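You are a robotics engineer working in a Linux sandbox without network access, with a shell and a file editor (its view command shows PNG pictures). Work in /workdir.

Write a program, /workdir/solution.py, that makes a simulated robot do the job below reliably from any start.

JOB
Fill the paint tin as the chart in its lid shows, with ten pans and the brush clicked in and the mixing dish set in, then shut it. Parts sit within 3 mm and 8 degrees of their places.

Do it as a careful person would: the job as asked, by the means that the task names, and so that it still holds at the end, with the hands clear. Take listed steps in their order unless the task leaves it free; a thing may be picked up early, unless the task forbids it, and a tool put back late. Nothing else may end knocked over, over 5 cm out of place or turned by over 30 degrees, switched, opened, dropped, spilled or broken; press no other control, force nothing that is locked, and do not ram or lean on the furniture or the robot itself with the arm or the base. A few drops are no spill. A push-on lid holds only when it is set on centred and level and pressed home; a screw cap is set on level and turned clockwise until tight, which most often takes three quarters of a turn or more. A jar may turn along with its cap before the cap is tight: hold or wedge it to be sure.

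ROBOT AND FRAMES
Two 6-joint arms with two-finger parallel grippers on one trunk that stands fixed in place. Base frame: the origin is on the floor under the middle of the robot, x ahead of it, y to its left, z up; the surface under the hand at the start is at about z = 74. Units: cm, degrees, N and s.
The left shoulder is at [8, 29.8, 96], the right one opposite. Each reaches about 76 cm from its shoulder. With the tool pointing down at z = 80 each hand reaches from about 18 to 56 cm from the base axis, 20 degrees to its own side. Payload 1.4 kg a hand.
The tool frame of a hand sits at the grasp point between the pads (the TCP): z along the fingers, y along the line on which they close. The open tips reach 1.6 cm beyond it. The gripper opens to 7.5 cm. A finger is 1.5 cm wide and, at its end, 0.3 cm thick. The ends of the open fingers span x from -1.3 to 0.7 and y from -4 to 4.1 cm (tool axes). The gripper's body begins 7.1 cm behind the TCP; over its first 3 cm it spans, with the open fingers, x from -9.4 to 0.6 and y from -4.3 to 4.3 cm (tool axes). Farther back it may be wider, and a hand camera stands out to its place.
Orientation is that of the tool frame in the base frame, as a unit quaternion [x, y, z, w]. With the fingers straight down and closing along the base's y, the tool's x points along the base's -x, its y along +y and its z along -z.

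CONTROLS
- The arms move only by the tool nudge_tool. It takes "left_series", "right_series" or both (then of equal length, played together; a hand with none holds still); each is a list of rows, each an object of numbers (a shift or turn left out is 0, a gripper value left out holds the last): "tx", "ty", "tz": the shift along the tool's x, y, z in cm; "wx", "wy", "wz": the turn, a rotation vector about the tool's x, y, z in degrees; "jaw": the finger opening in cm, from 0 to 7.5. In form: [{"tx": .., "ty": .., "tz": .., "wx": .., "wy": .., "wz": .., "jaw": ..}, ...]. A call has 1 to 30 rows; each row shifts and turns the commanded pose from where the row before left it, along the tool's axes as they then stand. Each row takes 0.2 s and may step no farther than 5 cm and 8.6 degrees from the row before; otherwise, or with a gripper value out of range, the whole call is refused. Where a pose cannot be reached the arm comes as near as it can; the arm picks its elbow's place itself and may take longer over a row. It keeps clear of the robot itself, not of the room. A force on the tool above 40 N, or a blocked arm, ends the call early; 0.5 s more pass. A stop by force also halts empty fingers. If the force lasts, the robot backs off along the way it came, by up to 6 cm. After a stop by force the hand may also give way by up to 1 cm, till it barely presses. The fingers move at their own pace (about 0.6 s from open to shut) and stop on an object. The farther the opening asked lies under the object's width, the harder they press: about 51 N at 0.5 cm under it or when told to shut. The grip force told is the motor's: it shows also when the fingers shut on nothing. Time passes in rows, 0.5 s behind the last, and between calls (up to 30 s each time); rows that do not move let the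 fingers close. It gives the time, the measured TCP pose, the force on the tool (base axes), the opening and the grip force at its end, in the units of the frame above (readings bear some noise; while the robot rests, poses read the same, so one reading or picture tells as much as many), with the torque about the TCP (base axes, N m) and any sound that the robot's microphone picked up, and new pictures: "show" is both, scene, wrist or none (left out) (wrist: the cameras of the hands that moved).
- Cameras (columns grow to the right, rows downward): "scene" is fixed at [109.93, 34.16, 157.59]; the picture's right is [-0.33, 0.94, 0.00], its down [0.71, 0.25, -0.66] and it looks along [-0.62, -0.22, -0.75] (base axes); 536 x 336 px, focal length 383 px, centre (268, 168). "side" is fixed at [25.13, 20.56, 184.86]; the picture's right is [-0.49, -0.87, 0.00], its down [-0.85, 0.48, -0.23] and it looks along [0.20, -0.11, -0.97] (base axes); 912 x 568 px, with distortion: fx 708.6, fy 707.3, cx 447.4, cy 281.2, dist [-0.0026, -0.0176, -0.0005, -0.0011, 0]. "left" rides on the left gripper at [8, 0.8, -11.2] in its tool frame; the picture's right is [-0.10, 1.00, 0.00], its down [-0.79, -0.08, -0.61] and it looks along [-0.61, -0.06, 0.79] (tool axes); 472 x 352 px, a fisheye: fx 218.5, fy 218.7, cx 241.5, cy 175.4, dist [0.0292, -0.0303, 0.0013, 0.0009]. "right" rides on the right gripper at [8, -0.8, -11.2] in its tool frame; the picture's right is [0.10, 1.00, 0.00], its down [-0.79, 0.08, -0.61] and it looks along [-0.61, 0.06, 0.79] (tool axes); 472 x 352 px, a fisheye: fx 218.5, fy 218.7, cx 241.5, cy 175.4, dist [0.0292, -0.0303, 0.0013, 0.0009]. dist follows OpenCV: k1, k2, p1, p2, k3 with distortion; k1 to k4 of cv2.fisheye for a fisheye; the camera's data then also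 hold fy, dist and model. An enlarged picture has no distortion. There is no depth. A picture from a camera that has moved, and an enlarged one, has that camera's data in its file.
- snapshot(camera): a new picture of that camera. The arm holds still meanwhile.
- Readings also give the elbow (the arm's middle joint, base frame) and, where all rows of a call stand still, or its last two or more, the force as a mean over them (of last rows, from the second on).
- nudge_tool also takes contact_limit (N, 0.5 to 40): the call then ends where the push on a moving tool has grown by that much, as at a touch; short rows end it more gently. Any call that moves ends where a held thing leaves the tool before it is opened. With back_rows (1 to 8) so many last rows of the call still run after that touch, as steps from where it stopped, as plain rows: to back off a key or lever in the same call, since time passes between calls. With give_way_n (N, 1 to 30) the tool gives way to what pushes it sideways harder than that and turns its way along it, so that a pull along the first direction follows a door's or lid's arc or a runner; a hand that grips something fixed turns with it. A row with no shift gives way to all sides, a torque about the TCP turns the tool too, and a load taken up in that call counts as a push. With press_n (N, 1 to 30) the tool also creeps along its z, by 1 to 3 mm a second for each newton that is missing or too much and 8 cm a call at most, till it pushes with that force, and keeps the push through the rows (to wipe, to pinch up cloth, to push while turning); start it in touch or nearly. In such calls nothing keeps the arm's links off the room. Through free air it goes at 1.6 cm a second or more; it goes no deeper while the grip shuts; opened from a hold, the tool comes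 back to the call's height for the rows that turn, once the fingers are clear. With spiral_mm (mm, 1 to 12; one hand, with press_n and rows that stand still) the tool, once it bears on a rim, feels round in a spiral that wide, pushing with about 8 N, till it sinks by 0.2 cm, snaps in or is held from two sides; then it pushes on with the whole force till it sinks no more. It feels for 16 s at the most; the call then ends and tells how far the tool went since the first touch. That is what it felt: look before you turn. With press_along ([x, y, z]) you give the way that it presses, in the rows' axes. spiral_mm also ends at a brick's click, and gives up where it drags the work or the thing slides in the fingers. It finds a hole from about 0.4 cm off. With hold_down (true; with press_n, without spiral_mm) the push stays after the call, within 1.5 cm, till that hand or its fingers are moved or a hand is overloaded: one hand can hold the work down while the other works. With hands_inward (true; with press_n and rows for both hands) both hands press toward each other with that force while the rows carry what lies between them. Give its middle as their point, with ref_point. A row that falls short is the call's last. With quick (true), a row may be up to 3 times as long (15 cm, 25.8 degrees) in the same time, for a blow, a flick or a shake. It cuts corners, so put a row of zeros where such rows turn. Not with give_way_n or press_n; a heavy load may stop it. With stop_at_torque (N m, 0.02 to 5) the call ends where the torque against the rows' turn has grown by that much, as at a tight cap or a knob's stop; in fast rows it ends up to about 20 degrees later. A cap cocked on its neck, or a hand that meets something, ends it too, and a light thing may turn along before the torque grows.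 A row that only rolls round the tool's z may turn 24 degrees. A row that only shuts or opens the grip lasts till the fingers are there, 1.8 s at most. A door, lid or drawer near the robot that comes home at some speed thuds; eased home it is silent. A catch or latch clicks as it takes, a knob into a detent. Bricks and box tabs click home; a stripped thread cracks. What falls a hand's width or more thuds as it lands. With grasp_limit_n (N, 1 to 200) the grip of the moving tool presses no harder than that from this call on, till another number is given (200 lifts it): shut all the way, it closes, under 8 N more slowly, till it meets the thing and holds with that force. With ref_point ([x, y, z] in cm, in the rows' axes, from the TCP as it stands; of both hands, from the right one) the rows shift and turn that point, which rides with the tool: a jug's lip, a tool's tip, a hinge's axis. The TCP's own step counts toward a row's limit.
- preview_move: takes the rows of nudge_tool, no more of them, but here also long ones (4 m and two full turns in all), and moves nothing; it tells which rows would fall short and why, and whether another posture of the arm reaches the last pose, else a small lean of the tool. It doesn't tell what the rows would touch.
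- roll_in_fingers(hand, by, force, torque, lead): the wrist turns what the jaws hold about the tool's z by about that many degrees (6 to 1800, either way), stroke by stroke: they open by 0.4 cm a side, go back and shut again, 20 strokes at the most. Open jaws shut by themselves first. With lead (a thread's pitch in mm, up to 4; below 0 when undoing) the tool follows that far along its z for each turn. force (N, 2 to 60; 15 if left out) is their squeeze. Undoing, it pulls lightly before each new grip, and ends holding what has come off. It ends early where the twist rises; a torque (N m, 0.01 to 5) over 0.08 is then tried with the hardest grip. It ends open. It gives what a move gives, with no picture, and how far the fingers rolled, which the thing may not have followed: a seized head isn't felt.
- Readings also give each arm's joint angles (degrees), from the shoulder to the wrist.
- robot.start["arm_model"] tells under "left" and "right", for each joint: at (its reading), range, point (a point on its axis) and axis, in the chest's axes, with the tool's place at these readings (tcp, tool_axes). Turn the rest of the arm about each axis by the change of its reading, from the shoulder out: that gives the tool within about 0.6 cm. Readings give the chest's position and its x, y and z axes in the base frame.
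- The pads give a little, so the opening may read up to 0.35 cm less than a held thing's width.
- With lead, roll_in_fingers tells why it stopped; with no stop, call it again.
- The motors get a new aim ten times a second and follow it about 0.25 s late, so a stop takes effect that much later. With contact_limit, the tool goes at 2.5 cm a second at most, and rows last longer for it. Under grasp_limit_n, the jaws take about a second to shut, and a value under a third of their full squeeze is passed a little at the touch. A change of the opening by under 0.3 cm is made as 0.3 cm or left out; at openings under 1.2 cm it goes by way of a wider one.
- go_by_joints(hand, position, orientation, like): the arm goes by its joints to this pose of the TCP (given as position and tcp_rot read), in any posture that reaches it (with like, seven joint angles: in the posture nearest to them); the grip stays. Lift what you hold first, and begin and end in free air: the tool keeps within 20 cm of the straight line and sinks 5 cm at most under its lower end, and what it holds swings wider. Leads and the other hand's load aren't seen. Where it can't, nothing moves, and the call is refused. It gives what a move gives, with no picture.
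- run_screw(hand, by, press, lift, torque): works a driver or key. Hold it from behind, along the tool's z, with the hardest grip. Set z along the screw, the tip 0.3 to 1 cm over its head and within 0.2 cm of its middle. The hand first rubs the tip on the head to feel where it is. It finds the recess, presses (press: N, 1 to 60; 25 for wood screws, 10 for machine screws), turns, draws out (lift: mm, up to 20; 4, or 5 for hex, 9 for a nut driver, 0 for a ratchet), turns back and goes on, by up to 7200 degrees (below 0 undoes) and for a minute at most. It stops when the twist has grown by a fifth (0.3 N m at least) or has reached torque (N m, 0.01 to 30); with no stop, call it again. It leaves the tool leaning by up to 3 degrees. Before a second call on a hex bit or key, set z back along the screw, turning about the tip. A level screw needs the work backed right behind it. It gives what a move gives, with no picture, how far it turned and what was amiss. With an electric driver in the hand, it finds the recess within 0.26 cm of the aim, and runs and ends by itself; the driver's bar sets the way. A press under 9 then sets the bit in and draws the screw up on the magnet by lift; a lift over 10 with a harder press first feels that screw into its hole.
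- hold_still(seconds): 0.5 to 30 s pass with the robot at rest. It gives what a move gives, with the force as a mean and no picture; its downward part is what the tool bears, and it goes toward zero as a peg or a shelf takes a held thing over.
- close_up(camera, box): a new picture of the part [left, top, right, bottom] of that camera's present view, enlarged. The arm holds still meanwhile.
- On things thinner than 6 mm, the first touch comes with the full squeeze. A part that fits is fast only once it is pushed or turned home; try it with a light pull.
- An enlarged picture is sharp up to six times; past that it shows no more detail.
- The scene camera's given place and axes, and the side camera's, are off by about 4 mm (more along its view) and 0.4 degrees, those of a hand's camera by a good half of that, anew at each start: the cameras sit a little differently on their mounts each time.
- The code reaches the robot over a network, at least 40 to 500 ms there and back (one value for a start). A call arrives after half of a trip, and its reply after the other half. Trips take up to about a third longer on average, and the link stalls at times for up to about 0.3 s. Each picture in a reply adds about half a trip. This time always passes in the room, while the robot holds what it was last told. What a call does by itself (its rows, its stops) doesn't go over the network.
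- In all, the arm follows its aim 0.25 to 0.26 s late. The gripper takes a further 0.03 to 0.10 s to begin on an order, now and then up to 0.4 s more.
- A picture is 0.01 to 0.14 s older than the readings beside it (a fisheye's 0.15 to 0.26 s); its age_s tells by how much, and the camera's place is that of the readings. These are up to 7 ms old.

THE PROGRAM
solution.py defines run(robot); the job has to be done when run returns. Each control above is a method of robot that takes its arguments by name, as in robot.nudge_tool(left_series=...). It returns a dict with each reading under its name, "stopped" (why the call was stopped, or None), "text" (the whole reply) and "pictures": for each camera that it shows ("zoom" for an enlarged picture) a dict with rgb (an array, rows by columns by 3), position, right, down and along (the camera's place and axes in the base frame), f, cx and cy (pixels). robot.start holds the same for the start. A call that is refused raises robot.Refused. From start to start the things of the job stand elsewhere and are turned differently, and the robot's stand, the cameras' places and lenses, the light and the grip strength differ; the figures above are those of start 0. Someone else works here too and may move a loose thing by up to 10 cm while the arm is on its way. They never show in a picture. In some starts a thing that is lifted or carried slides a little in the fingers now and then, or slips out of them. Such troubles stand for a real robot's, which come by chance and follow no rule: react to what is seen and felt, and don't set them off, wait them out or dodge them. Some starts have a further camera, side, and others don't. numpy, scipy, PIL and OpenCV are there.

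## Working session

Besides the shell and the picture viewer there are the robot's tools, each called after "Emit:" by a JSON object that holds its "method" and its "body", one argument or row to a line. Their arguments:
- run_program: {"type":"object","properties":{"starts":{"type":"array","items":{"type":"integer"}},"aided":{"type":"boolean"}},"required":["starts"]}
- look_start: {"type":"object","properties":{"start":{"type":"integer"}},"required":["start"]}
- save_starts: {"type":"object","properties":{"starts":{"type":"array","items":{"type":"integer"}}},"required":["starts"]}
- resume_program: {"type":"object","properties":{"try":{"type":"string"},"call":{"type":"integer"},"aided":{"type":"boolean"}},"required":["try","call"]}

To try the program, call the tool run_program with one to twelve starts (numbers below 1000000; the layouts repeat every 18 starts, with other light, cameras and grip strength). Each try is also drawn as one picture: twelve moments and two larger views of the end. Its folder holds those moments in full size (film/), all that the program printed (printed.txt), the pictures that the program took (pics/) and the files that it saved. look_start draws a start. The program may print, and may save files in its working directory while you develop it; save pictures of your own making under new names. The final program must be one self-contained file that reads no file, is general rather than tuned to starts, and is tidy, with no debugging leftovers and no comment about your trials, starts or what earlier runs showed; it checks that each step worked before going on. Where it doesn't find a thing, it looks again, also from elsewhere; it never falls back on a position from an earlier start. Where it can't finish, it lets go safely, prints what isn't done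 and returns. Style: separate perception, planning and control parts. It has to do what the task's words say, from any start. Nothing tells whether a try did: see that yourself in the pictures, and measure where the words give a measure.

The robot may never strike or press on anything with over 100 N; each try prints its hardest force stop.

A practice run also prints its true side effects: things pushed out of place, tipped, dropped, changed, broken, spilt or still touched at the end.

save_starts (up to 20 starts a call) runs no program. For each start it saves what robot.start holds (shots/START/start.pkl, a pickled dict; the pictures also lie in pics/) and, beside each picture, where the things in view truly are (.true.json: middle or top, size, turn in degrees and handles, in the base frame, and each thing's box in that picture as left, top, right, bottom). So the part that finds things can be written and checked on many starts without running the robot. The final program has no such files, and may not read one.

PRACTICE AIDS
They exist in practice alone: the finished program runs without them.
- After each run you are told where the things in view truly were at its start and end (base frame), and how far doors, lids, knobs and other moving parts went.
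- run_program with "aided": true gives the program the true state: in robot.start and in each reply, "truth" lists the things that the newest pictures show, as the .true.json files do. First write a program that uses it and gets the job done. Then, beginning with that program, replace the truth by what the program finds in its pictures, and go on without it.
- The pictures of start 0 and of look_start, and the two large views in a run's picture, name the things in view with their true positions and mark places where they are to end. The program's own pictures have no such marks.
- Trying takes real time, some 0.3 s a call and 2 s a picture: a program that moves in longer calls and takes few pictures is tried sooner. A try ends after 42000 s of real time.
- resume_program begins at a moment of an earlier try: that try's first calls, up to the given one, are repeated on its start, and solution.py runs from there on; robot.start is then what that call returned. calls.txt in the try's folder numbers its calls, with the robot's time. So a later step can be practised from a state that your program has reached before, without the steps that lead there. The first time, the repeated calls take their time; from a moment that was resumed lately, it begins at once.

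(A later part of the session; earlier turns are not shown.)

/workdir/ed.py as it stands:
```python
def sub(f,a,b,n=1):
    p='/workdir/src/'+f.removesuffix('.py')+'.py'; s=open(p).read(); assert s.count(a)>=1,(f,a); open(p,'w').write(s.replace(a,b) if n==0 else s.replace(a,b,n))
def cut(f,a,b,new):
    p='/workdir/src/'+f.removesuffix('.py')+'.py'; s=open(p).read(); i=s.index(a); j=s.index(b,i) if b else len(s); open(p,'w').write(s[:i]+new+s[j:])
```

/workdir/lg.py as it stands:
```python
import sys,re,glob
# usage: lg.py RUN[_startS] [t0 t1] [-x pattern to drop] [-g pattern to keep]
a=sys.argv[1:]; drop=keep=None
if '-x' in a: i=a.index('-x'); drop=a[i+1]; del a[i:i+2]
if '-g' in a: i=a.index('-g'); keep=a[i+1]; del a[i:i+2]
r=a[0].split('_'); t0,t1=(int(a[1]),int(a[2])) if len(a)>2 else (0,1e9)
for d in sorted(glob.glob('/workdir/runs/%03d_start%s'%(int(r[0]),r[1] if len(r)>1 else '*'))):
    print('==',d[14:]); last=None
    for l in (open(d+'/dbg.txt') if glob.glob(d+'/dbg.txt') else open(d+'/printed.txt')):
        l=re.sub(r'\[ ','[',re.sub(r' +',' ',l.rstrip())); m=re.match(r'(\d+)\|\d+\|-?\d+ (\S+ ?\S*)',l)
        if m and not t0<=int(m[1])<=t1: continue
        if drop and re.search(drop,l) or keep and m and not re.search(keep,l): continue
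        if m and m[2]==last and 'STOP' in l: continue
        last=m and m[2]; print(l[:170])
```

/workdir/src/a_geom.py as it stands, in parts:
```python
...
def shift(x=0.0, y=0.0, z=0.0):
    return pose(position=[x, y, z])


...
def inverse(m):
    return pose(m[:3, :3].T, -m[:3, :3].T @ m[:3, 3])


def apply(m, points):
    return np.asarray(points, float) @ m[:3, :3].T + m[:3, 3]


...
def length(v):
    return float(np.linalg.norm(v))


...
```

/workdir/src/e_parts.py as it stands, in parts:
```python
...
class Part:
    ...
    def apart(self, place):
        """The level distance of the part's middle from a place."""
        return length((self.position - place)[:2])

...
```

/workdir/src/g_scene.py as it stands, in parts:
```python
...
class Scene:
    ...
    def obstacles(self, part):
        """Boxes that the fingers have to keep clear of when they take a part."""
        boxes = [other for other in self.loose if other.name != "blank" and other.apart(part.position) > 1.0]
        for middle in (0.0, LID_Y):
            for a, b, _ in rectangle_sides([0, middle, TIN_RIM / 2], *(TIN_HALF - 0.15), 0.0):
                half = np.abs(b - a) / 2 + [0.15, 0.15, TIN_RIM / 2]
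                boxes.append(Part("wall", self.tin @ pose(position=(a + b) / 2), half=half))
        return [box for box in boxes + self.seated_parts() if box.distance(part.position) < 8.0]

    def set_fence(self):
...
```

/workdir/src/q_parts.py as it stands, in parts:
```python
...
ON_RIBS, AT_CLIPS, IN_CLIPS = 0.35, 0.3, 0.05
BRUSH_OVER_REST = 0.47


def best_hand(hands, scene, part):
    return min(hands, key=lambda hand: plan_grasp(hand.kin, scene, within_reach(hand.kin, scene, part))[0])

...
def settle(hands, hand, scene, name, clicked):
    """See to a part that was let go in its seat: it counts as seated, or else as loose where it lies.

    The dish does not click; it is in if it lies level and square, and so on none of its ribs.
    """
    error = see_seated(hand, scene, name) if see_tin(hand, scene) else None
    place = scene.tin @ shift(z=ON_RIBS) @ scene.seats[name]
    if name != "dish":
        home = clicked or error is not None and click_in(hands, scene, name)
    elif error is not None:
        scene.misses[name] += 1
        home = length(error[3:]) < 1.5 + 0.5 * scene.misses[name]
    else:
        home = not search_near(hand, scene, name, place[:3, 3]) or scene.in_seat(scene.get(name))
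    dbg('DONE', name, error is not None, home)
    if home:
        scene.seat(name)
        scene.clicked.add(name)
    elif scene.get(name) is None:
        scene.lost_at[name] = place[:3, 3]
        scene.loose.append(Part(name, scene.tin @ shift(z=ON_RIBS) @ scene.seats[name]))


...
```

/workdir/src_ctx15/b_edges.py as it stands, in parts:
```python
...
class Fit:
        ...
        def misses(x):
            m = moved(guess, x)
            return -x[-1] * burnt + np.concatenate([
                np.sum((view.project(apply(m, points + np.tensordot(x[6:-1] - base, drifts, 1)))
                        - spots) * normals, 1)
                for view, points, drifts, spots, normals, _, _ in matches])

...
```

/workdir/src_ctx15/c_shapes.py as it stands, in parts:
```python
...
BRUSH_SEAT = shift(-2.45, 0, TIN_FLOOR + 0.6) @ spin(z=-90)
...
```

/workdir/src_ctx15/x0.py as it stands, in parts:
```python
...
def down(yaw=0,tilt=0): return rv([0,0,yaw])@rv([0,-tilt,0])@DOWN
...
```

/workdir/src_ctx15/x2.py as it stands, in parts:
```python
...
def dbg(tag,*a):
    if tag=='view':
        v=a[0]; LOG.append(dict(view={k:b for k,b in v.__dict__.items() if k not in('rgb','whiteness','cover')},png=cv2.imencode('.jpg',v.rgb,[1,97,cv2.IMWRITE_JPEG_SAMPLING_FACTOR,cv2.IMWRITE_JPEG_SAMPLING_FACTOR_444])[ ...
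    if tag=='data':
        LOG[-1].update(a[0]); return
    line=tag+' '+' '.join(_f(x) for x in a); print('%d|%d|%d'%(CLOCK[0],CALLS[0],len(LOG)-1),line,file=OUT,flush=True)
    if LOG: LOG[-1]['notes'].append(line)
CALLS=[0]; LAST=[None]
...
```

View /workdir/v/m.png

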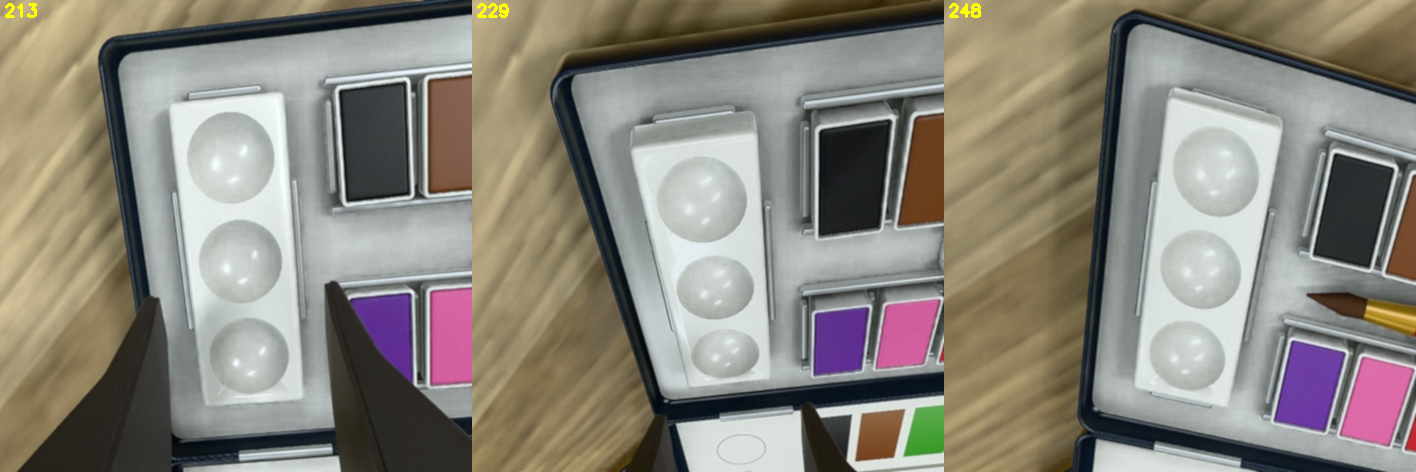

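```bash
cd /workdir && cat > e8.py <<'EOF'
from ed import *
sub('q_parts','''home = length(error[3:]) < 1.5 + 0.5 * scene.misses[name]''','''home = np.all(np.abs(error[3:]) < DISH_ASKEW * (0.9 + 0.1 * scene.misses[name]))''')
sub('q_parts','''BRUSH_OVER_REST = 0.47
''','''BRUSH_OVER_REST = 0.47

# Degrees about the tin's axes; a dish that is turned by more has an end or a side on a rib.
DISH_ASKEW = np.array([1.4, 2.4, 2.0])
''')
EOF
python3 e8.py; python3 lg.py 58_102 1060 1440 -x 'spot|see tin|line up|dodge|held' | cut -c1-120; python3 lg.py 58_97 1200 1260 -x 'spot|line up|dodge' | cut -c1-120
```

```text
== 058_start102
1060|645|194 closing 1.19 [62.34 44.81 77.32]
1061|646|194 closing 0.76 [62.53 44.79 77.31]
1061|646|194 rise -0.28
1062|647|194 gripped 0.76 32.80
1092|665|202 on clips 0.08 0.34
1092|665|202 sunk 0.50 0.04 [-4.7 1.9 6.2] False
1096|669|204 pull 1.10 0.99
1108|678|209 on clips 0.10 -0.13
1108|678|209 sunk 0.33 0.05 [-4. 1.4 4.3] False
1112|682|211 pull 1.18 1.05
1122|690|216 on clips 0.11 -0.08
1122|690|216 sunk 0.27 0.05 [-3.9 1.7 3.9] False
1125|694|218 pull 0.91 0.77
1138|703|223 on clips 0.13 -0.25
1138|703|223 sunk 0.45 0.05 [-1.7 1. 3.2] False
1141|707|225 pull 1.18 1.06
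1167|723|232 on clips 0.09 -0.10
1167|723|232 sunk 0.16 0.05 [-4.6 1.5 3.2] False
1170|724|232 press 6 [-2.8 1.5 3.6] False
1172|725|232 press 11 [-1.7 1.3 6.5] False
1174|726|232 press 16 [-3.1 2.5 11.1] False
1176|727|232 press 21 [-1.8 1. 14.6] False
1179|728|232 press 26 [0.9 -1.4 16.2] False
1184|734|234 seated brush (0.94 [0.06 0.76 0.09 0.09 -0. -0.02])
1184|734|234 DONE brush False False
1184|734|234 PART brush 1 brush [44.52 6.44 76.5 ]
1188|737|235 hover brush ((dish 0.89) (brush 1.00) (purple 0.85) (black 0.76) (brown 0.72) (pink 0.72) (red 0.72) (orang
1188|738|236 plan 27.98 25 24 0.90 True
1192|741|237 hover brush ((dish 0.82) (brush 0.97) (purple 0.64)) [0.17 0.2 0.13 -0.81 0. 0.15]
1192|742|238 plan 24.81 18 24 0.90 True
1197|744|239 aim (0.96 1.15 [44.45 7.53 76.51])
1200|746|240 aim (0.96 0.43 [44.48 7.49 76.59])
1206|750|241 astride (0.94 [0.41 -0. -0.35] 2.65 [-4.6 2.6 6.8])
1212|754|242 aim (0.91 0.93 [44.51 7.41 76.6 ])
1215|756|243 aim (0.96 0.28 [44.51 7.44 76.58])
1220|760|244 astride (0.92 [0.34 0.06 -0.31] 2.29 [-4.6 3.9 6.1])
1226|764|245 aim (0.96 1.18 [44.55 7.45 76.58])
1229|766|246 aim (0.96 0.62 [44.55 7.49 76.57])
1234|770|247 astride (0.91 [0.34 -0.08 -0.33] 2.28 [-4.8 3. 6.5])
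1241|774|247 PART brush 2 brush [44.67 7.39 76.58]
1256|780|248 hover brush ((brush 0.94) (yellow 0.85) (orange 0.85) (blue 0.75) (teal 0.69) (red 0.69) (green 0.63) (pink
1256|781|249 plan 31.07 18 -28 0.90 True
1261|783|250 aim (0.86 1.16 [44.52 8.26 76.14])
1264|785|251 aim (0.87 0.74 [44.46 8.21 76.28])
1268|788|252 astride (0.77 [0.08 -0.68 0.76] 3.58 [-3.6 -3.3 4.5])
1274|792|253 aim (0.72 0.58 [44.56 9.19 75.55])
1278|795|254 astride (0.72 [0.49 1.34 0.74] 4.39 [-5.7 -4.7 7.3])
1284|799|255 aim (0.81 4.05 [44.69 9.45 75.38])
1287|801|256 aim (0.66 1.58 [44.65 9.21 75.57])
1290|803|257 aim (0.72 1.75 [44.72 9.49 75.41])
1294|805|257 PART brush 3 brush [44.39 8.55 76.07]
1309|811|258 hover brush ((brush 0.97) (pink 0.65) (black 0.64) (brown 0.64) (purple 0.61)) [0.09 -1.15 -0.18 0.2 0.07 -
1309|812|259 plan 27.81 25 -24 0.90 True
1313|815|260 hover brush ((brush 0.90) (black 0.75) (brown 0.65) (green 0.65) (purple 0.65) (teal 0.62) (blue 0.59)) [0.
1313|816|261 plan 25.29 25 -24 0.90 True
1318|818|262 aim (0.82 0.77 [44.6 7.83 75.88])
1321|820|263 aim (0.77 0.43 [44.54 7.89 75.89])
1325|823|264 astride (0.72 [0.3 -0.16 0.54] 0.50 [-7.6 2.7 4.4])
1331|827|265 aim (0.76 0.18 [44.47 7.86 75.85])
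1335|830|266 astride (0.75 [0.2 -0.19 0.51] 0.40 [-5.3 2.4 4. ])
1341|834|267 aim (0.79 0.68 [44.38 7.93 75.58])
1345|837|268 astride (0.74 [0.15 -0.31 0.58] 0.83 [-4.7 1.1 4.1])
1351|841|269 aim (0.78 0.97 [44.47 7.89 75.8 ])
1356|845|270 astride (0.80 [-0.58 -0.16 -0.21] 2.48 [-3.2 1.6 4.8])
1362|849|271 aim (0.79 0.55 [44.48 7.81 75.87])
1366|852|272 astride (0.72 [0.41 -0.1 0.57] 1.00 [-0.7 -0.4 4.5])
1373|856|272 PART brush 4 brush [44.58 7.61 75.83]
1378|859|273 hover brush ((brush 0.97) (purple 0.68) (pink 0.55)) [0.02 -0.25 0.75 0.5 -0.01 0.92]
1378|860|274 plan 25.65 4 24 0.90 True
1383|863|275 hover brush ((dish 0.98) (brush 1.00) (black 0.74) (purple 0.74) (pink 0.72) (red 0.70) (orange 0.62) (teal
1383|864|276 plan 25.45 18 20 0.90 True
1388|866|277 aim (0.94 1.96 [44.53 7.69 76.51])
1391|868|278 aim (0.97 0.44 [44.46 7.64 76.5 ])
1396|872|279 astride (0.95 [0.27 -0. -0.22] 1.79 [-5. 2.1 6.2])
1400|874|279 closing 1.49 [44.21 6.8 77.79]
1403|876|279 closing 1.19 [44.06 6.69 77.38]
1404|877|279 closing 0.89 [44.07 6.67 77.35]
1404|877|279 rise -0.39
1405|878|279 gripped 0.78 52.40
1407|881|281 pull 1.42 1.21
1426|895|287 on clips 0.03 0.21
1426|895|287 sunk 0.12 0.05 [-5.1 2.8 4.2] False
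1428|896|287 press 6 [-4. 3.2 3.8] False
1430|897|287 press 11 [-3.2 2.6 7.5] False
1432|898|287 heard: snap
1432|898|287 press 16 [-2.8 2.5 9.6] True
1438|904|289 seated brush (0.95 [0.07 -0.08 0.09 1.64 -0. -0.02])
1438|904|289 DONE brush True True
== 058_start97
1207|690|249 see tin (1.00 319 [0.06 0.6 0.24 0.07 -0.13 -0.24] [0.47])
1211|692|250 held (0.80 [0.04 0.55 0.3 3.05 0. -0.64])
1211|693|251 see tin (1.00 301 [0.17 -0.03 -0.11 0.15 0.08 0.36] [0.53])
1223|698|252 held (0.79 [-0.01 0.02 -0. 0.38 0. -0.14])
1223|699|253 see tin (1.00 297 [0.01 -0.01 -0.05 0.23 -0.01 -0.04] [0.51])
1227|701|254 see tin (1.00 301 [-0.08 0.02 -0.02 0. -0.17 -0.15] [0.48])
1227|701|254 sunk 0.05 0.49 [-0.9 1.9 6. ] False
1230|702|254 press 6 [-3.8 2. 6.8] False
1233|703|254 press 11 [-3.7 1.8 7.1] False
1235|704|254 press 16 [-4.5 3. 10.9] False
1237|705|254 press 21 [-0.2 0.1 14.3] False
1240|706|254 press 26 [0.3 1. 17. ] False
1247|711|255 see tin (0.99 302 [0.04 0.08 0.11 -0.11 0.08 -0. ] [0.47])
1247|712|256 seated brush (0.95 [0.01 -0.47 0.09 1.06 -0. 0.05])
1247|712|256 DONE brush False False
1247|712|256 PART brush 1 brush [43.6 4.45 76.19]
1252|715|257 hover brush ((brush 0.97) (purple 0.97) (black 0.91) (pink 0.85) (brown 0.83) (orange 0.83) (red 0.82) (gre
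1252|716|258 see tin (0.99 359 [0.02 -0.28 -0.08 -1.21 0.8 0.11] [0.38])
1252|716|258 plan 31.70 4 20 0.90 True
1257|718|259 aim (0.98 0.71 [43.82 4.17 75.91])
1260|720|260 aim (0.95 0.58 [43.86 4.14 76. ])
```

```bash
cd /workdir && grep -n "BRUSH_SEAT\|^CELLS\|^TIN_\|^DISH_SEAT" src/c_shapes.py; cat > e9.py <<'EOF'
from ed import *
sub('g_scene','''        """Boxes that the fingers have to keep clear of when they take a part."""
''','''        """Boxes that the fingers have to keep clear of when they take a part.

        Round a brush that lies between the rows of pans they just fit, if they come straight down.
        """
        in_tin = inverse(self.tin) @ part.pose
        if part.name == "brush" and abs(in_tin[0, 1]) > 0.99 and part.apart(apply(self.tin, BRUSH_SEAT[:3, 3])) < 2.5:
            return []
''')
EOF
python3 e9.py; python3 lint.py | tail -2; (cat src/x2.py; cat <<'EOF'

_hos=hover_over_seat; FORCED=[0]
def hover_over_seat(hand,scene,held):
    seat=_hos(hand,scene,held)
    if held.name=='brush' and seat is not None and not FORCED[0]:
        FORCED[0]=1; off=(0.85,-0.85,0.6,-1.1)[CALLS[0]%4]; dbg('FORCED',off); return shift(x=off)@seat
    return seat
EOF
) > src/x5.py; python3 build.py src/x5.py
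```

```text
6:TIN_HALF = np.array([8.9, 5.9])
7:TIN_FLOOR, TIN_RIM, CHART_Z = 0.3, 1.3, 0.475
10:CELLS = [(-6.8 + 2.2 * i, y) for y in (2.7, -2.7) for i in range(5)]
11:DISH_SEAT = shift(5.8, 0, TIN_FLOOR + 0.55)
12:BRUSH_SEAT = shift(-2.45, 0, TIN_FLOOR + 0.6) @ spin(z=-90)
unused local dish_sights eye
2827 lines
```

Emit:
{"method": "run_program", "body": {
  "starts": [104,105,106,107,108,110,111,112,113,114,116,127],
  "aided": true
}}

```text
start 104: the program ran to its end; ended at 1710 s after 985 calls; force stops 0; side effects: none; picture: runs/059_start104/film.png
truly, at the start (base frame, cm): paint tin middle [50.7, 9.1, 75.4], turned 112.0 degrees; mixing dish middle [64.3, 20.3, 75.3], turned 19.0 degrees; yellow paint pan middle [60.8, 28.8, 75.3], turned 160.0 degrees; orange paint pan middle [62.5, -3.5, 75.3], turned -97.0 degrees; red paint pan middle [54.5, 48.0, 75.3], turned -67.0 degrees; pink paint pan middle [41.7, -9.6, 75.3], turned 58.0 degrees; purple paint pan middle [41.7, 24.2, 75.3], turned -29.0 degrees; blue paint pan middle [51.0, -17.8, 75.3], turned 166.0 degrees; teal paint pan middle [61.4, -10.0, 75.3], turned -37.0 degrees; green paint pan middle [48.0, 37.8, 75.3], turned 165.0 degrees; brown paint pan middle [64.9, -22.6, 75.3], turned 56.0 degrees; black paint pan middle [42.8, 33.8, 75.3], turned -160.0 degrees; pocket brush middle [63.8, 40.4, 75.8], turned -91.0 degrees; white paint pan middle [47.2, -24.3, 75.3], turned -92.0 degrees; paint tin lid middle [39.8, 4.8, 75.4], turned to 180.0 degrees (shut 0.0, open 180.0); grey paint pan middle [55.5, 28.6, 75.3], turned -80.0 degrees
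truly, at the end (base frame, cm): paint tin middle [48.6, 8.8, 75.4], turned 134.0 degrees; mixing dish middle [44.5, 12.9, 75.7], turned -45.0 degrees; yellow paint pan middle [51.4, 2.0, 75.7], turned 135.0 degrees; orange paint pan middle [49.9, 3.6, 75.7], turned -45.0 degrees; red paint pan middle [48.4, 5.1, 75.7], turned -46.0 degrees; pink paint pan middle [46.8, 6.7, 75.7], turned 134.0 degrees; blue paint pan middle [55.3, 5.8, 75.7], turned 135.0 degrees; teal paint pan middle [53.8, 7.4, 75.7], turned -45.0 degrees; green paint pan middle [52.2, 8.9, 75.7], turned 135.0 degrees; brown paint pan middle [50.7, 10.5, 75.7], turned -45.0 degrees; black paint pan middle [49.1, 12.1, 75.7], turned 135.0 degrees; pocket brush middle [50.4, 7.0, 75.8], turned 135.0 degrees; white paint pan middle [47.2, -24.3, 75.3], turned -92.0 degrees; grey paint pan middle [55.6, 28.6, 75.3], turned -80.0 degrees
truly, parts that move: paint tin lid turns from 0 (shut) to 180 (open) degrees: 180 at the start, -0 to 180 on the way, -0 at the end
The tin is filled and shut.

start 105: the program ran to its end; ended at 9877 s after 6373 calls; force stops 0; side effects: none; picture: runs/059_start105/film.png
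truly, at the start (base frame, cm): paint tin middle [48.5, 7.0, 75.4], turned -90.0 degrees; mixing dish middle [47.9, 28.5, 75.3], turned -20.0 degrees; yellow paint pan middle [58.3, 32.2, 75.3], turned -65.0 degrees; orange paint pan middle [60.2, -28.6, 75.3], turned 61.0 degrees; red paint pan middle [50.8, 40.7, 75.3], turned -82.0 degrees; pink paint pan middle [37.7, 1.1, 74.5], turned 38.0 degrees; purple paint pan middle [42.5, 42.1, 75.3], turned 52.0 degrees; blue paint pan middle [47.2, -29.5, 75.3], turned 112.0 degrees; teal paint pan middle [68.3, -10.6, 75.3], turned -88.0 degrees; green paint pan middle [41.4, 32.6, 75.3], turned -110.0 degrees; brown paint pan middle [61.6, -3.9, 75.3], turned 114.0 degrees; black paint pan middle [55.5, 41.1, 75.3], turned 46.0 degrees; pocket brush middle [64.2, 40.2, 75.8], turned -90.0 degrees; white paint pan middle [48.6, -24.8, 75.3], turned -91.0 degrees; grey paint pan middle [56.1, 28.3, 75.3], turned -80.0 degrees
truly, at the end (base frame, cm): paint tin middle [44.7, 47.1, 75.4], turned 172.0 degrees; mixing dish middle [39.0, 47.9, 75.7], turned -8.0 degrees; yellow paint pan middle [51.1, 43.5, 75.7], turned -9.0 degrees; orange paint pan middle [48.9, 43.8, 75.7], turned -8.0 degrees; red paint pan middle [46.7, 44.1, 75.7], turned -8.0 degrees; pink paint pan middle [50.8, 15.6, 75.3], turned -26.0 degrees; purple paint pan middle [42.4, 44.7, 75.7], turned -8.0 degrees; blue paint pan middle [51.9, 48.9, 75.7], turned 171.0 degrees; teal paint pan middle [49.7, 49.2, 75.7], turned 172.0 degrees; green paint pan middle [50.2, 10.2, 75.3], turned 45.0 degrees; brown paint pan middle [45.3, 49.8, 75.7], turned -8.0 degrees; black paint pan middle [43.1, 50.1, 75.7], turned 172.0 degrees; pocket brush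 middle [47.2, 46.8, 75.8], turned 172.0 degrees; paint tin lid middle [43.1, 35.5, 75.4], turned to 180.0 degrees (shut 0.0, open 180.0); white paint pan middle [49.2, -24.4, 75.3], turned -89.0 degrees
truly, parts that move: paint tin lid turns from 0 (shut) to 180 (open) degrees: 180 at the start, 165.8 to 180 on the way, 180 at the end
Not done: pink is not in its place; orange is not in its place; brown is not in its place; green is not in its place; teal is not in its place; the lid is left open.

start 106: the program ran to its end; ended at 1580 s after 1038 calls; force stops 0; side effects: none; picture: runs/059_start106/film.png
truly, at the start (base frame, cm): paint tin middle [48.5, 2.0, 75.4], turned -90.0 degrees; mixing dish middle [47.5, 24.7, 75.3], turned 3.0 degrees; yellow paint pan middle [55.9, 38.4, 75.3], turned -38.0 degrees; orange paint pan middle [58.1, -10.0, 75.3], turned -56.0 degrees; red paint pan middle [41.8, 30.3, 75.3], turned -98.0 degrees; pink paint pan middle [48.0, -13.8, 75.3], turned -119.0 degrees; purple paint pan middle [40.7, 20.6, 75.2], turned 134.0 degrees; blue paint pan middle [41.3, -20.3, 75.3], turned 170.0 degrees; teal paint pan middle [55.2, -20.8, 75.3], turned 66.0 degrees; green paint pan middle [49.5, 34.1, 75.3], turned 73.0 degrees; brown paint pan middle [56.1, -35.3, 75.3], turned 16.0 degrees; black paint pan middle [41.2, 25.1, 75.3], turned 70.0 degrees; pocket brush middle [64.2, 35.2, 75.8], turned -90.0 degrees; white paint pan middle [48.6, -29.8, 75.3], turned -91.0 degrees; grey paint pan middle [56.1, 23.3, 75.3], turned -80.0 degrees; brush rest middle [64.2, 36.0, 75.4], turned -90.0 degrees
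truly, at the end (base frame, cm): paint tin middle [46.2, 4.6, 75.4], turned -119.0 degrees; mixing dish middle [43.3, -0.4, 75.7], turned -119.0 degrees; yellow paint pan middle [51.9, 9.2, 75.7], turned -119.0 degrees; orange paint pan middle [50.8, 7.3, 75.7], turned 61.0 degrees; red paint pan middle [49.7, 5.4, 75.7], turned -119.0 degrees; pink paint pan middle [48.6, 3.5, 75.7], turned 60.0 degrees; purple paint pan middle [47.6, 1.5, 75.7], turned 60.0 degrees; blue paint pan middle [47.2, 11.9, 75.7], turned -119.0 degrees; teal paint pan middle [46.1, 9.9, 75.7], turned -119.0 degrees; green paint pan middle [45.0, 8.0, 75.7], turned -119.0 degrees; brown paint pan middle [43.9, 6.1, 75.7], turned 61.0 degrees; black paint pan middle [42.9, 4.2, 75.7], turned 61.0 degrees; pocket brush middle [47.4, 6.8, 75.8], turned -119.0 degrees; white paint pan middle [48.6, -29.8, 75.3], turned -91.0 degrees; grey paint pan middle [56.1, 23.3, 75.3], turned -80.0 degrees
truly, parts that move: paint tin lid turns from 0 (shut) to 180 (open) degrees: 180 at the start, -0 to 180 on the way, -0 at the end
The tin is filled and shut.

start 107: the program ran to its end; ended at 1508 s after 1105 calls; force stops 0; side effects: none; picture: runs/059_start107/film.png
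truly, at the start (base frame, cm): paint tin middle [48.5, 12.0, 75.4], turned -90.0 degrees; mixing dish middle [64.7, 25.2, 75.3], turned -72.0 degrees; yellow paint pan middle [52.9, 40.5, 75.3], turned -74.0 degrees; orange paint pan middle [53.7, -17.4, 75.3], turned -137.0 degrees; red paint pan middle [40.0, 41.4, 75.0], turned 123.0 degrees; pink paint pan middle [41.4, -2.0, 75.3], turned -162.0 degrees; purple paint pan middle [52.3, 47.3, 75.3], turned 102.0 degrees; blue paint pan middle [46.5, -6.8, 75.3], turned 139.0 degrees; teal paint pan middle [61.0, -7.0, 75.3], turned -91.0 degrees; green paint pan middle [48.6, 40.3, 75.3], turned -6.0 degrees; brown paint pan middle [65.9, -2.0, 75.3], turned 123.0 degrees; black paint pan middle [48.6, 33.7, 75.3], turned 9.0 degrees; pocket brush middle [64.2, 45.2, 75.8], turned -90.0 degrees; white paint pan middle [48.6, -19.8, 75.3], turned -91.0 degrees
truly, at the end (base frame, cm): paint tin middle [46.8, 16.9, 75.4], turned -120.0 degrees; mixing dish middle [43.9, 11.9, 75.7], turned -120.0 degrees; yellow paint pan middle [52.5, 21.4, 75.7], turned -120.0 degrees; orange paint pan middle [51.4, 19.5, 75.7], turned 60.0 degrees; red paint pan middle [50.3, 17.6, 75.7], turned 60.0 degrees; pink paint pan middle [49.2, 15.7, 75.7], turned 60.0 degrees; purple paint pan middle [48.1, 13.8, 75.7], turned 59.0 degrees; blue paint pan middle [47.9, 24.1, 75.7], turned -121.0 degrees; teal paint pan middle [46.8, 22.2, 75.7], turned -120.0 degrees; green paint pan middle [45.7, 20.3, 75.7], turned -120.0 degrees; brown paint pan middle [44.6, 18.4, 75.7], turned 59.0 degrees; black paint pan middle [43.4, 16.5, 75.7], turned -120.0 degrees; pocket brush middle [48.0, 19.0, 75.8], turned -120.0 degrees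; grey paint pan middle [56.1, 33.3, 75.3], turned -80.0 degrees; paint tin lid middle [46.8, 16.9, 76.8], turned to -0.0 degrees (shut 0.0, open 180.0); white paint pan middle [48.6, -19.8, 75.3], turned -91.0 degrees
truly, parts that move: paint tin lid turns from 0 (shut) to 180 (open) degrees: 180 at the start, -0 to 180 on the way, -0 at the end
The tin is filled and shut.

start 108: the program ran to its end; ended at 2005 s after 1166 calls; force stops 0; side effects: none; picture: runs/059_start108/film.png
truly, at the start (base frame, cm): paint tin middle [43.9, 14.4, 75.4], turned 58.0 degrees; mixing dish middle [66.7, 15.8, 75.3], turned 32.0 degrees; yellow paint pan middle [64.1, 32.8, 75.3], turned -132.0 degrees; orange paint pan middle [58.9, -4.4, 75.3], turned -87.0 degrees; red paint pan middle [46.6, 38.3, 75.3], turned 85.0 degrees; pink paint pan middle [42.0, -15.2, 75.3], turned -122.0 degrees; purple paint pan middle [51.5, 34.2, 75.3], turned 49.0 degrees; blue paint pan middle [49.7, -8.4, 75.3], turned 43.0 degrees; teal paint pan middle [53.6, -26.2, 75.3], turned 0.0 degrees; green paint pan middle [69.0, 25.7, 75.3], turned -161.0 degrees; brown paint pan middle [66.6, 1.7, 75.3], turned -122.0 degrees; black paint pan middle [50.1, 48.4, 75.3], turned 54.0 degrees; pocket brush middle [64.2, 45.2, 75.8], turned -90.0 degrees; paint tin lid middle [33.9, 20.7, 75.4], turned to 180.0 degrees (shut 0.0, open 180.0); white paint pan middle [48.6, -19.8, 75.3], turned -91.0 degrees; grey paint pan middle [56.1, 33.3, 75.3], turned -80.0 degrees
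truly, at the end (base frame, cm): paint tin middle [43.7, 14.6, 75.4], turned 56.0 degrees; mixing dish middle [46.9, 19.4, 75.7], turned -125.0 degrees; yellow paint pan middle [37.6, 10.5, 75.7], turned -124.0 degrees; orange paint pan middle [38.9, 12.3, 75.7], turned -124.0 degrees; red paint pan middle [40.1, 14.2, 75.7], turned -124.0 degrees; pink paint pan middle [41.3, 16.0, 75.7], turned -124.0 degrees; purple paint pan middle [42.6, 17.8, 75.7], turned 56.0 degrees; blue paint pan middle [42.1, 7.5, 75.7], turned 56.0 degrees; teal paint pan middle [43.3, 9.3, 75.7], turned 56.0 degrees; green paint pan middle [44.6, 11.1, 75.7], turned -124.0 degrees; brown paint pan middle [45.8, 12.9, 75.7], turned 56.0 degrees; black paint pan middle [47.0, 14.8, 75.7], turned 55.0 degrees; pocket brush middle [42.3, 12.6, 75.8], turned 56.0 degrees; grey paint pan middle [56.1, 33.3, 75.3], turned -80.0 degrees; paint tin lid middle [43.7, 14.6, 76.8], turned to -0.0 degrees (shut 0.0, open 180.0); white paint pan middle [48.6, -19.8, 75.3], turned -91.0 degrees
truly, parts that move: paint tin lid turns from 0 (shut) to 180 (open) degrees: 180 at the start, -0 to 180 on the way, -0 at the end
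The tin is filled and shut.

start 110: the program ran to its end; ended at 1462 s after 1104 calls; force stops 0; side effects: none; picture: runs/059_start110/film.png
truly, at the start (base frame, cm): paint tin middle [44.2, 6.5, 75.4], turned 2.0 degrees; mixing dish middle [56.0, 47.8, 75.3], turned -77.0 degrees; yellow paint pan middle [54.5, 38.7, 75.3], turned 72.0 degrees; orange paint pan middle [60.4, -17.0, 75.3], turned -104.0 degrees; red paint pan middle [62.7, 24.0, 75.3], turned 17.0 degrees; pink paint pan middle [35.4, -10.7, 74.5], turned 15.0 degrees; purple paint pan middle [39.6, 38.0, 74.9], turned -145.0 degrees; blue paint pan middle [46.2, -30.2, 75.3], turned 160.0 degrees; teal paint pan middle [57.3, -9.6, 75.3], turned -15.0 degrees; green paint pan middle [68.7, 11.0, 75.3], turned -16.0 degrees; brown paint pan middle [53.5, -34.0, 75.3], turned 166.0 degrees; black paint pan middle [47.3, 42.9, 75.3], turned -113.0 degrees; pocket brush middle [64.2, 40.2, 75.8], turned -90.0 degrees; white paint pan middle [48.6, -24.8, 75.3], turned -91.0 degrees
truly, at the end (base frame, cm): paint tin middle [44.3, 6.3, 75.4], turned 2.0 degrees; mixing dish middle [50.1, 6.6, 75.7], turned -178.0 degrees; yellow paint pan middle [37.4, 8.8, 75.7], turned 2.0 degrees; orange paint pan middle [39.6, 8.9, 75.7], turned -178.0 degrees; red paint pan middle [41.8, 9.0, 75.7], turned 2.0 degrees; pink paint pan middle [44.0, 9.0, 75.7], turned 2.0 degrees; purple paint pan middle [46.2, 9.1, 75.7], turned -178.0 degrees; blue paint pan middle [37.6, 3.4, 75.7], turned -178.0 degrees; teal paint pan middle [39.8, 3.5, 75.7], turned 3.0 degrees; green paint pan middle [42.0, 3.6, 75.7], turned 2.0 degrees; brown paint pan middle [44.2, 3.6, 75.7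], turned -178.0 degrees; black paint pan middle [46.4, 3.7, 75.7], turned -178.0 degrees; pocket brush middle [41.8, 6.2, 75.8], turned 3.0 degrees; white paint pan middle [48.6, -24.8, 75.3], turned -91.0 degrees; grey paint pan middle [56.1, 28.3, 75.3], turned -79.0 degrees
truly, parts that move: paint tin lid turns from 0 (shut) to 180 (open) degrees: 180 at the start, -0 to 180 on the way, -0 at the end
The tin is filled and shut.

start 111: the program ran to its end; ended at 1384 s after 893 calls; force stops 1, the hardest at 40 N; side effects: none; picture: runs/059_start111/film.png
truly, at the start (base frame, cm): paint tin middle [41.1, 19.2, 75.4], turned -133.0 degrees; mixing dish middle [57.8, 46.3, 75.3], turned -148.0 degrees; yellow paint pan middle [48.9, 52.1, 75.3], turned -2.0 degrees; orange paint pan middle [53.2, -21.2, 75.3], turned -132.0 degrees; red paint pan middle [62.5, 21.8, 75.3], turned -78.0 degrees; pink paint pan middle [40.7, -8.1, 75.2], turned 141.0 degrees; purple paint pan middle [62.0, 27.3, 75.3], turned -163.0 degrees; blue paint pan middle [46.0, -4.0, 75.3], turned 126.0 degrees; teal paint pan middle [61.8, -19.7, 75.3], turned -134.0 degrees; green paint pan middle [50.8, 42.5, 75.3], turned 55.0 degrees; brown paint pan middle [62.0, -9.6, 75.3], turned 105.0 degrees; black paint pan middle [45.0, 45.8, 75.3], turned 76.0 degrees; pocket brush middle [64.2, 50.2, 75.8], turned -90.0 degrees; white paint pan middle [48.6, -14.8, 75.3], turned -91.0 degrees
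truly, at the end (base frame, cm): paint tin middle [41.8, 19.2, 75.4], turned -133.0 degrees; mixing dish middle [37.8, 15.0, 75.7], turned 47.0 degrees; yellow paint pan middle [48.4, 22.4, 75.7], turned 48.0 degrees; orange paint pan middle [46.9, 20.8, 75.7], turned 47.0 degrees; red paint pan middle [45.4, 19.2, 75.7], turned 47.0 degrees; pink paint pan middle [43.9, 17.5, 75.7], turned -133.0 degrees; purple paint pan middle [42.4, 15.9, 75.7], turned -133.0 degrees; blue paint pan middle [44.4, 26.1, 75.7], turned -133.0 degrees; teal paint pan middle [42.9, 24.4, 75.7], turned -133.0 degrees; green paint pan middle [41.4, 22.8, 75.7], turned 47.0 degrees; brown paint pan middle [39.9, 21.2, 75.7], turned -132.0 degrees; black paint pan middle [38.4, 19.6, 75.7], turned 48.0 degrees; pocket brush middle [43.5, 21.1, 75.8], turned -132.0 degrees; paint tin lid middle [41.8, 19.2, 76.8], turned to -0.0 degrees (shut 0.0, open 180.0); grey paint pan middle [56.1, 38.3, 75.3], turned -80.0 degrees
truly, parts that move: paint tin lid turns from 0 (shut) to 180 (open) degrees: 180 at the start, -0 to 180 on the way, -0 at the end
The tin is filled and shut.

start 112: the program ran to its end; ended at 1847 s after 1082 calls; force stops 1, the hardest at 50 N; side effects: none; picture: runs/059_start112/film.png
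truly, at the start (base frame, cm): paint tin middle [51.7, 12.9, 75.4], turned -170.0 degrees; mixing dish middle [62.6, 27.9, 75.3], turned -6.0 degrees; yellow paint pan middle [52.7, 42.9, 75.3], turned -101.0 degrees; orange paint pan middle [55.9, -31.4, 75.3], turned -120.0 degrees; red paint pan middle [66.7, 17.4, 75.3], turned 180.0 degrees; pink paint pan middle [43.0, -8.6, 75.3], turned -30.0 degrees; purple paint pan middle [42.7, 41.7, 75.3], turned 143.0 degrees; blue paint pan middle [39.7, -14.1, 75.3], turned -53.0 degrees; teal paint pan middle [66.0, -13.3, 75.3], turned 157.0 degrees; green paint pan middle [46.9, 44.3, 75.3], turned 10.0 degrees; brown paint pan middle [57.3, -8.0, 75.3], turned -87.0 degrees; black paint pan middle [59.7, 50.1, 75.3], turned -30.0 degrees; pocket brush middle [63.1, 42.1, 75.8], turned -90.0 degrees; white paint pan middle [47.1, -22.8, 75.3], turned -92.0 degrees; grey paint pan middle [54.9, 30.2, 75.3], turned -80.0 degrees; grey work mat middle [54.7, 6.9, 74.4], turned -90.0 degrees
truly, at the end (base frame, cm): paint tin middle [52.7, 12.1, 75.4], turned -170.0 degrees; mixing dish middle [46.9, 11.2, 75.7], turned 10.0 degrees; yellow paint pan middle [59.8, 10.7, 75.7], turned -170.0 degrees; orange paint pan middle [57.7, 10.3, 75.7], turned -170.0 degrees; red paint pan middle [55.5, 9.9, 75.7], turned -170.0 degrees; pink paint pan middle [53.3, 9.5, 75.7], turned 10.0 degrees; purple paint pan middle [51.2, 9.1, 75.7], turned -170.0 degrees; blue paint pan middle [58.9, 16.0, 75.7], turned 10.0 degrees; teal paint pan middle [56.7, 15.6, 75.7], turned -170.0 degrees; green paint pan middle [54.5, 15.2, 75.7], turned 10.0 degrees; brown paint pan middle [52.4, 14.8, 75.7], turned 10.0 degrees; black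 paint pan middle [50.2, 14.5, 75.7], turned 10.0 degrees; pocket brush middle [55.1, 12.6, 75.8], turned -169.0 degrees; white paint pan middle [47.1, -22.8, 75.3], turned -92.0 degrees; grey paint pan middle [55.0, 30.2, 75.3], turned -80.0 degrees
truly, parts that move: paint tin lid turns from 0 (shut) to 180 (open) degrees: 180 at the start, -0 to 180 on the way, -0 at the end
The tin is filled and shut.

start 113: the program ran to its end; ended at 1543 s after 1078 calls; force stops 0; side effects: none; picture: runs/059_start113/film.png
truly, at the start (base frame, cm): paint tin middle [39.6, 10.5, 75.4], turned -171.0 degrees; mixing dish middle [56.0, 48.2, 75.3], turned 96.0 degrees; yellow paint pan middle [58.2, 42.7, 75.3], turned 145.0 degrees; orange paint pan middle [60.0, -0.2, 75.3], turned 130.0 degrees; red paint pan middle [55.8, 32.7, 75.3], turned -98.0 degrees; pink paint pan middle [47.7, -31.9, 75.3], turned 121.0 degrees; purple paint pan middle [48.4, 42.6, 75.3], turned -23.0 degrees; blue paint pan middle [41.2, -11.1, 75.3], turned 148.0 degrees; teal paint pan middle [61.7, -7.8, 75.3], turned -93.0 degrees; green paint pan middle [47.5, 34.2, 75.3], turned -1.0 degrees; brown paint pan middle [56.9, -23.1, 75.3], turned -47.0 degrees; black paint pan middle [42.2, 38.3, 75.3], turned 57.0 degrees; pocket brush middle [63.7, 39.9, 75.8], turned -91.0 degrees; white paint pan middle [46.5, -24.7, 75.3], turned -93.0 degrees; grey paint pan middle [55.3, 28.1, 75.3], turned -81.0 degrees; paint tin lid middle [41.5, -1.2, 75.4], turned to 180.0 degrees (shut 0.0, open 180.0)
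truly, at the end (base frame, cm): paint tin middle [43.0, 9.8, 75.4], turned 159.0 degrees; mixing dish middle [37.6, 11.9, 75.7], turned -21.0 degrees; yellow paint pan middle [48.3, 4.9, 75.7], turned 159.0 degrees; orange paint pan middle [46.3, 5.7, 75.7], turned 159.0 degrees; red paint pan middle [44.2, 6.5, 75.7], turned -21.0 degrees; pink paint pan middle [42.2, 7.3, 75.7], turned 159.0 degrees; purple paint pan middle [40.1, 8.1, 75.7], turned -21.0 degrees; blue paint pan middle [50.3, 9.9, 75.7], turned 159.0 degrees; teal paint pan middle [48.3, 10.7, 75.7], turned 159.0 degrees; green paint pan middle [46.2, 11.5, 75.7], turned -21.0 degrees; brown paint pan middle [44.2, 12.3, 75.7], turned -21.0 degrees; black paint pan middle [42.1, 13.1, 75.7], turned -20.0 degrees; pocket brush middle [45.3, 8.9, 75.8], turned 159.0 degrees; white paint pan middle [46.5, -24.7, 75.3], turned -93.0 degrees; grey paint pan middle [55.3, 28.1, 75.3], turned -81.0 degrees
truly, parts that move: paint tin lid turns from 0 (shut) to 180 (open) degrees: 180 at the start, -0 to 180 on the way, -0 at the end
The tin is filled and shut.

start 114: the program ran to its end; ended at 1807 s after 1255 calls; force stops 0; side effects: none; picture: runs/059_start114/film.png
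truly, at the start (base frame, cm): paint tin middle [41.7, 12.4, 75.4], turned 14.0 degrees; mixing dish middle [48.9, 41.6, 75.3], turned 166.0 degrees; yellow paint pan middle [54.5, 19.4, 75.3], turned 2.0 degrees; orange paint pan middle [65.3, -13.6, 75.3], turned 83.0 degrees; red paint pan middle [41.2, 37.5, 75.3], turned -143.0 degrees; pink paint pan middle [40.3, -11.6, 75.0], turned 88.0 degrees; purple paint pan middle [58.5, 45.0, 75.3], turned 22.0 degrees; blue paint pan middle [45.1, -16.8, 75.3], turned 72.0 degrees; teal paint pan middle [61.0, -4.9, 75.3], turned -119.0 degrees; green paint pan middle [58.8, 21.8, 75.3], turned 62.0 degrees; brown paint pan middle [61.0, -30.0, 75.3], turned -21.0 degrees; black paint pan middle [58.0, 32.9, 75.3], turned -164.0 degrees; pocket brush middle [64.2, 40.2, 75.8], turned -90.0 degrees; paint tin lid middle [38.9, 23.9, 75.4], turned to 180.0 degrees (shut 0.0, open 180.0); grey paint pan middle [56.1, 28.3, 75.3], turned -80.0 degrees; white paint pan middle [48.6, -24.8, 75.3], turned -91.0 degrees
truly, at the end (base frame, cm): paint tin middle [41.0, 12.1, 75.4], turned 12.0 degrees; mixing dish middle [46.7, 13.3, 75.7], turned 12.0 degrees; yellow paint pan middle [33.8, 13.3, 75.7], turned 12.0 degrees; orange paint pan middle [36.0, 13.7, 75.7], turned 12.0 degrees; red paint pan middle [38.1, 14.2, 75.7], turned -168.0 degrees; pink paint pan middle [40.3, 14.7, 75.7], turned -168.0 degrees; purple paint pan middle [42.4, 15.1, 75.7], turned 12.0 degrees; blue paint pan middle [35.0, 8.0, 75.7], turned 12.0 degrees; teal paint pan middle [37.1, 8.5, 75.7], turned -168.0 degrees; green paint pan middle [39.3, 8.9, 75.7], turned -168.0 degrees; brown paint pan middle [41.4, 9.4, 75.7], turned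 12.0 degrees; black paint pan middle [43.6, 9.8, 75.7], turned -168.0 degrees; pocket brush middle [38.6, 11.5, 75.8], turned 12.0 degrees; white paint pan middle [48.6, -24.8, 75.3], turned -91.0 degrees; grey paint pan middle [56.1, 28.3, 75.3], turned -79.0 degrees; paint tin lid middle [41.0, 12.1, 76.8], turned to -0.0 degrees (shut 0.0, open 180.0)
truly, parts that move: paint tin lid turns from 0 (shut) to 180 (open) degrees: 180 at the start, -0 to 180 on the way, -0 at the end
The tin is filled and shut.

start 116: the program ran to its end; ended at 2489 s after 1564 calls; force stops 3, the hardest at 40 N; side effects: none; picture: runs/059_start116/film.png
truly, at the start (base frame, cm): paint tin middle [47.2, 9.3, 75.6], turned 94.0 degrees; mixing dish middle [71.5, 24.3, 75.3], turned 48.0 degrees; yellow paint pan middle [54.5, 23.8, 75.3], turned 27.0 degrees; orange paint pan middle [71.5, -10.5, 75.3], turned 134.0 degrees; red paint pan middle [56.8, 37.0, 75.3], turned 145.0 degrees; pink paint pan middle [48.1, -15.5, 75.3], turned 79.0 degrees; purple paint pan middle [51.6, 39.5, 75.3], turned 9.0 degrees; blue paint pan middle [49.4, -25.8, 75.3], turned 110.0 degrees; teal paint pan middle [58.1, -23.7, 75.3], turned -142.0 degrees; green paint pan middle [44.8, 35.9, 74.9], turned 164.0 degrees; brown paint pan middle [65.1, -26.2, 75.3], turned -118.0 degrees; black paint pan middle [64.1, 33.3, 75.3], turned -163.0 degrees; pocket brush middle [69.2, 35.2, 75.8], turned -90.0 degrees; paint tin lid middle [35.5, 8.5, 74.7], turned to 178.7 degrees (shut 0.0, open 180.0); white paint pan middle [53.6, -29.8, 75.3], turned -91.0 degrees; grey paint pan middle [61.1, 23.3, 75.3], turned -80.0 degrees
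truly, at the end (base frame, cm): paint tin middle [53.0, 3.4, 75.4], turned 43.0 degrees; mixing dish middle [57.2, 7.3, 75.7], turned -137.0 degrees; yellow paint pan middle [46.2, 0.7, 75.7], turned -138.0 degrees; orange paint pan middle [47.8, 2.2, 75.7], turned 43.0 degrees; red paint pan middle [49.4, 3.7, 75.7], turned 44.0 degrees; pink paint pan middle [51.0, 5.2, 75.7], turned 42.0 degrees; purple paint pan middle [52.6, 6.7, 75.7], turned -136.0 degrees; blue paint pan middle [49.9, -3.3, 75.7], turned -137.0 degrees; teal paint pan middle [51.5, -1.8, 75.7], turned 43.0 degrees; green paint pan middle [53.1, -0.3, 75.7], turned 43.0 degrees; brown paint pan middle [54.7, 1.2, 75.7], turned -137.0 degrees; black paint pan middle [56.3, 2.8, 75.7], turned 43.0 degrees; pocket brush middle [51.2, 1.6, 75.8], turned 43.0 degrees; white paint pan middle [53.6, -29.8, 75.3], turned -91.0 degrees
truly, parts that move: paint tin lid turns from 0 (shut) to 180 (open) degrees: 178.7 at the start, -0 to 180 on the way, -0 at the end
The tin is filled and shut.

start 127: the program ran to its end; ended at 1542 s after 994 calls; force stops 0; side effects: none; picture: runs/059_start127/film.png
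truly, at the start (base frame, cm): paint tin middle [31.2, 26.7, 75.4], turned 45.0 degrees; mixing dish middle [15.8, 64.7, 75.3], turned 59.0 degrees; yellow paint pan middle [32.7, 53.4, 75.3], turned 112.0 degrees; orange paint pan middle [52.2, 25.1, 75.3], turned 36.0 degrees; red paint pan middle [11.3, 45.8, 75.3], turned -145.0 degrees; pink paint pan middle [51.5, 6.3, 75.3], turned 147.0 degrees; purple paint pan middle [14.6, 55.9, 75.3], turned 131.0 degrees; blue paint pan middle [44.2, 12.3, 75.3], turned 122.0 degrees; teal paint pan middle [66.6, 26.4, 75.3], turned 21.0 degrees; green paint pan middle [12.2, 51.9, 75.3], turned -122.0 degrees; brown paint pan middle [54.6, 38.2, 75.3], turned -179.0 degrees; black paint pan middle [19.6, 55.9, 75.3], turned 144.0 degrees; pocket brush middle [25.2, 64.5, 75.8], turned -46.0 degrees; brush rest middle [24.6, 65.1, 75.4], turned -46.0 degrees; grey paint pan middle [27.7, 50.3, 75.3], turned -35.0 degrees; paint tin lid middle [22.9, 35.0, 75.4], turned to 180.0 degrees (shut 0.0, open 180.0)
truly, at the end (base frame, cm): paint tin middle [32.1, 26.2, 75.4], turned 19.0 degrees; mixing dish middle [37.6, 28.1, 75.7], turned -161.0 degrees; yellow paint pan middle [24.8, 26.5, 75.7], turned -161.0 degrees; orange paint pan middle [26.9, 27.2, 75.7], turned 19.0 degrees; pink paint pan middle [31.0, 28.7, 75.7], turned -161.0 degrees; purple paint pan middle [33.1, 29.4, 75.7], turned 19.0 degrees; blue paint pan middle [26.6, 21.4, 75.7], turned -161.0 degrees; teal paint pan middle [28.6, 22.1, 75.7], turned 19.0 degrees; green paint pan middle [30.7, 22.8, 75.7], turned -161.0 degrees; brown paint pan middle [32.8, 23.6, 75.7], turned -161.0 degrees; black paint pan middle [34.9, 24.3, 75.7], turned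 -161.0 degrees; pocket brush middle [29.7, 25.4, 75.8], turned 19.0 degrees; grey paint pan middle [27.7, 50.3, 75.3], turned -35.0 degrees; paint tin lid middle [32.1, 26.2, 76.8], turned to -0.0 degrees (shut 0.0, open 180.0); brush rest middle [24.8, 65.3, 75.4], turned -45.0 degrees; grey work mat middle [43.9, 33.6, 74.4], turned -46.0 degrees
truly, parts that move: paint tin lid turns from 0 (shut) to 180 (open) degrees: 180 at the start, -0 to 180 on the way, -0 at the end
The tin is filled and shut.
```

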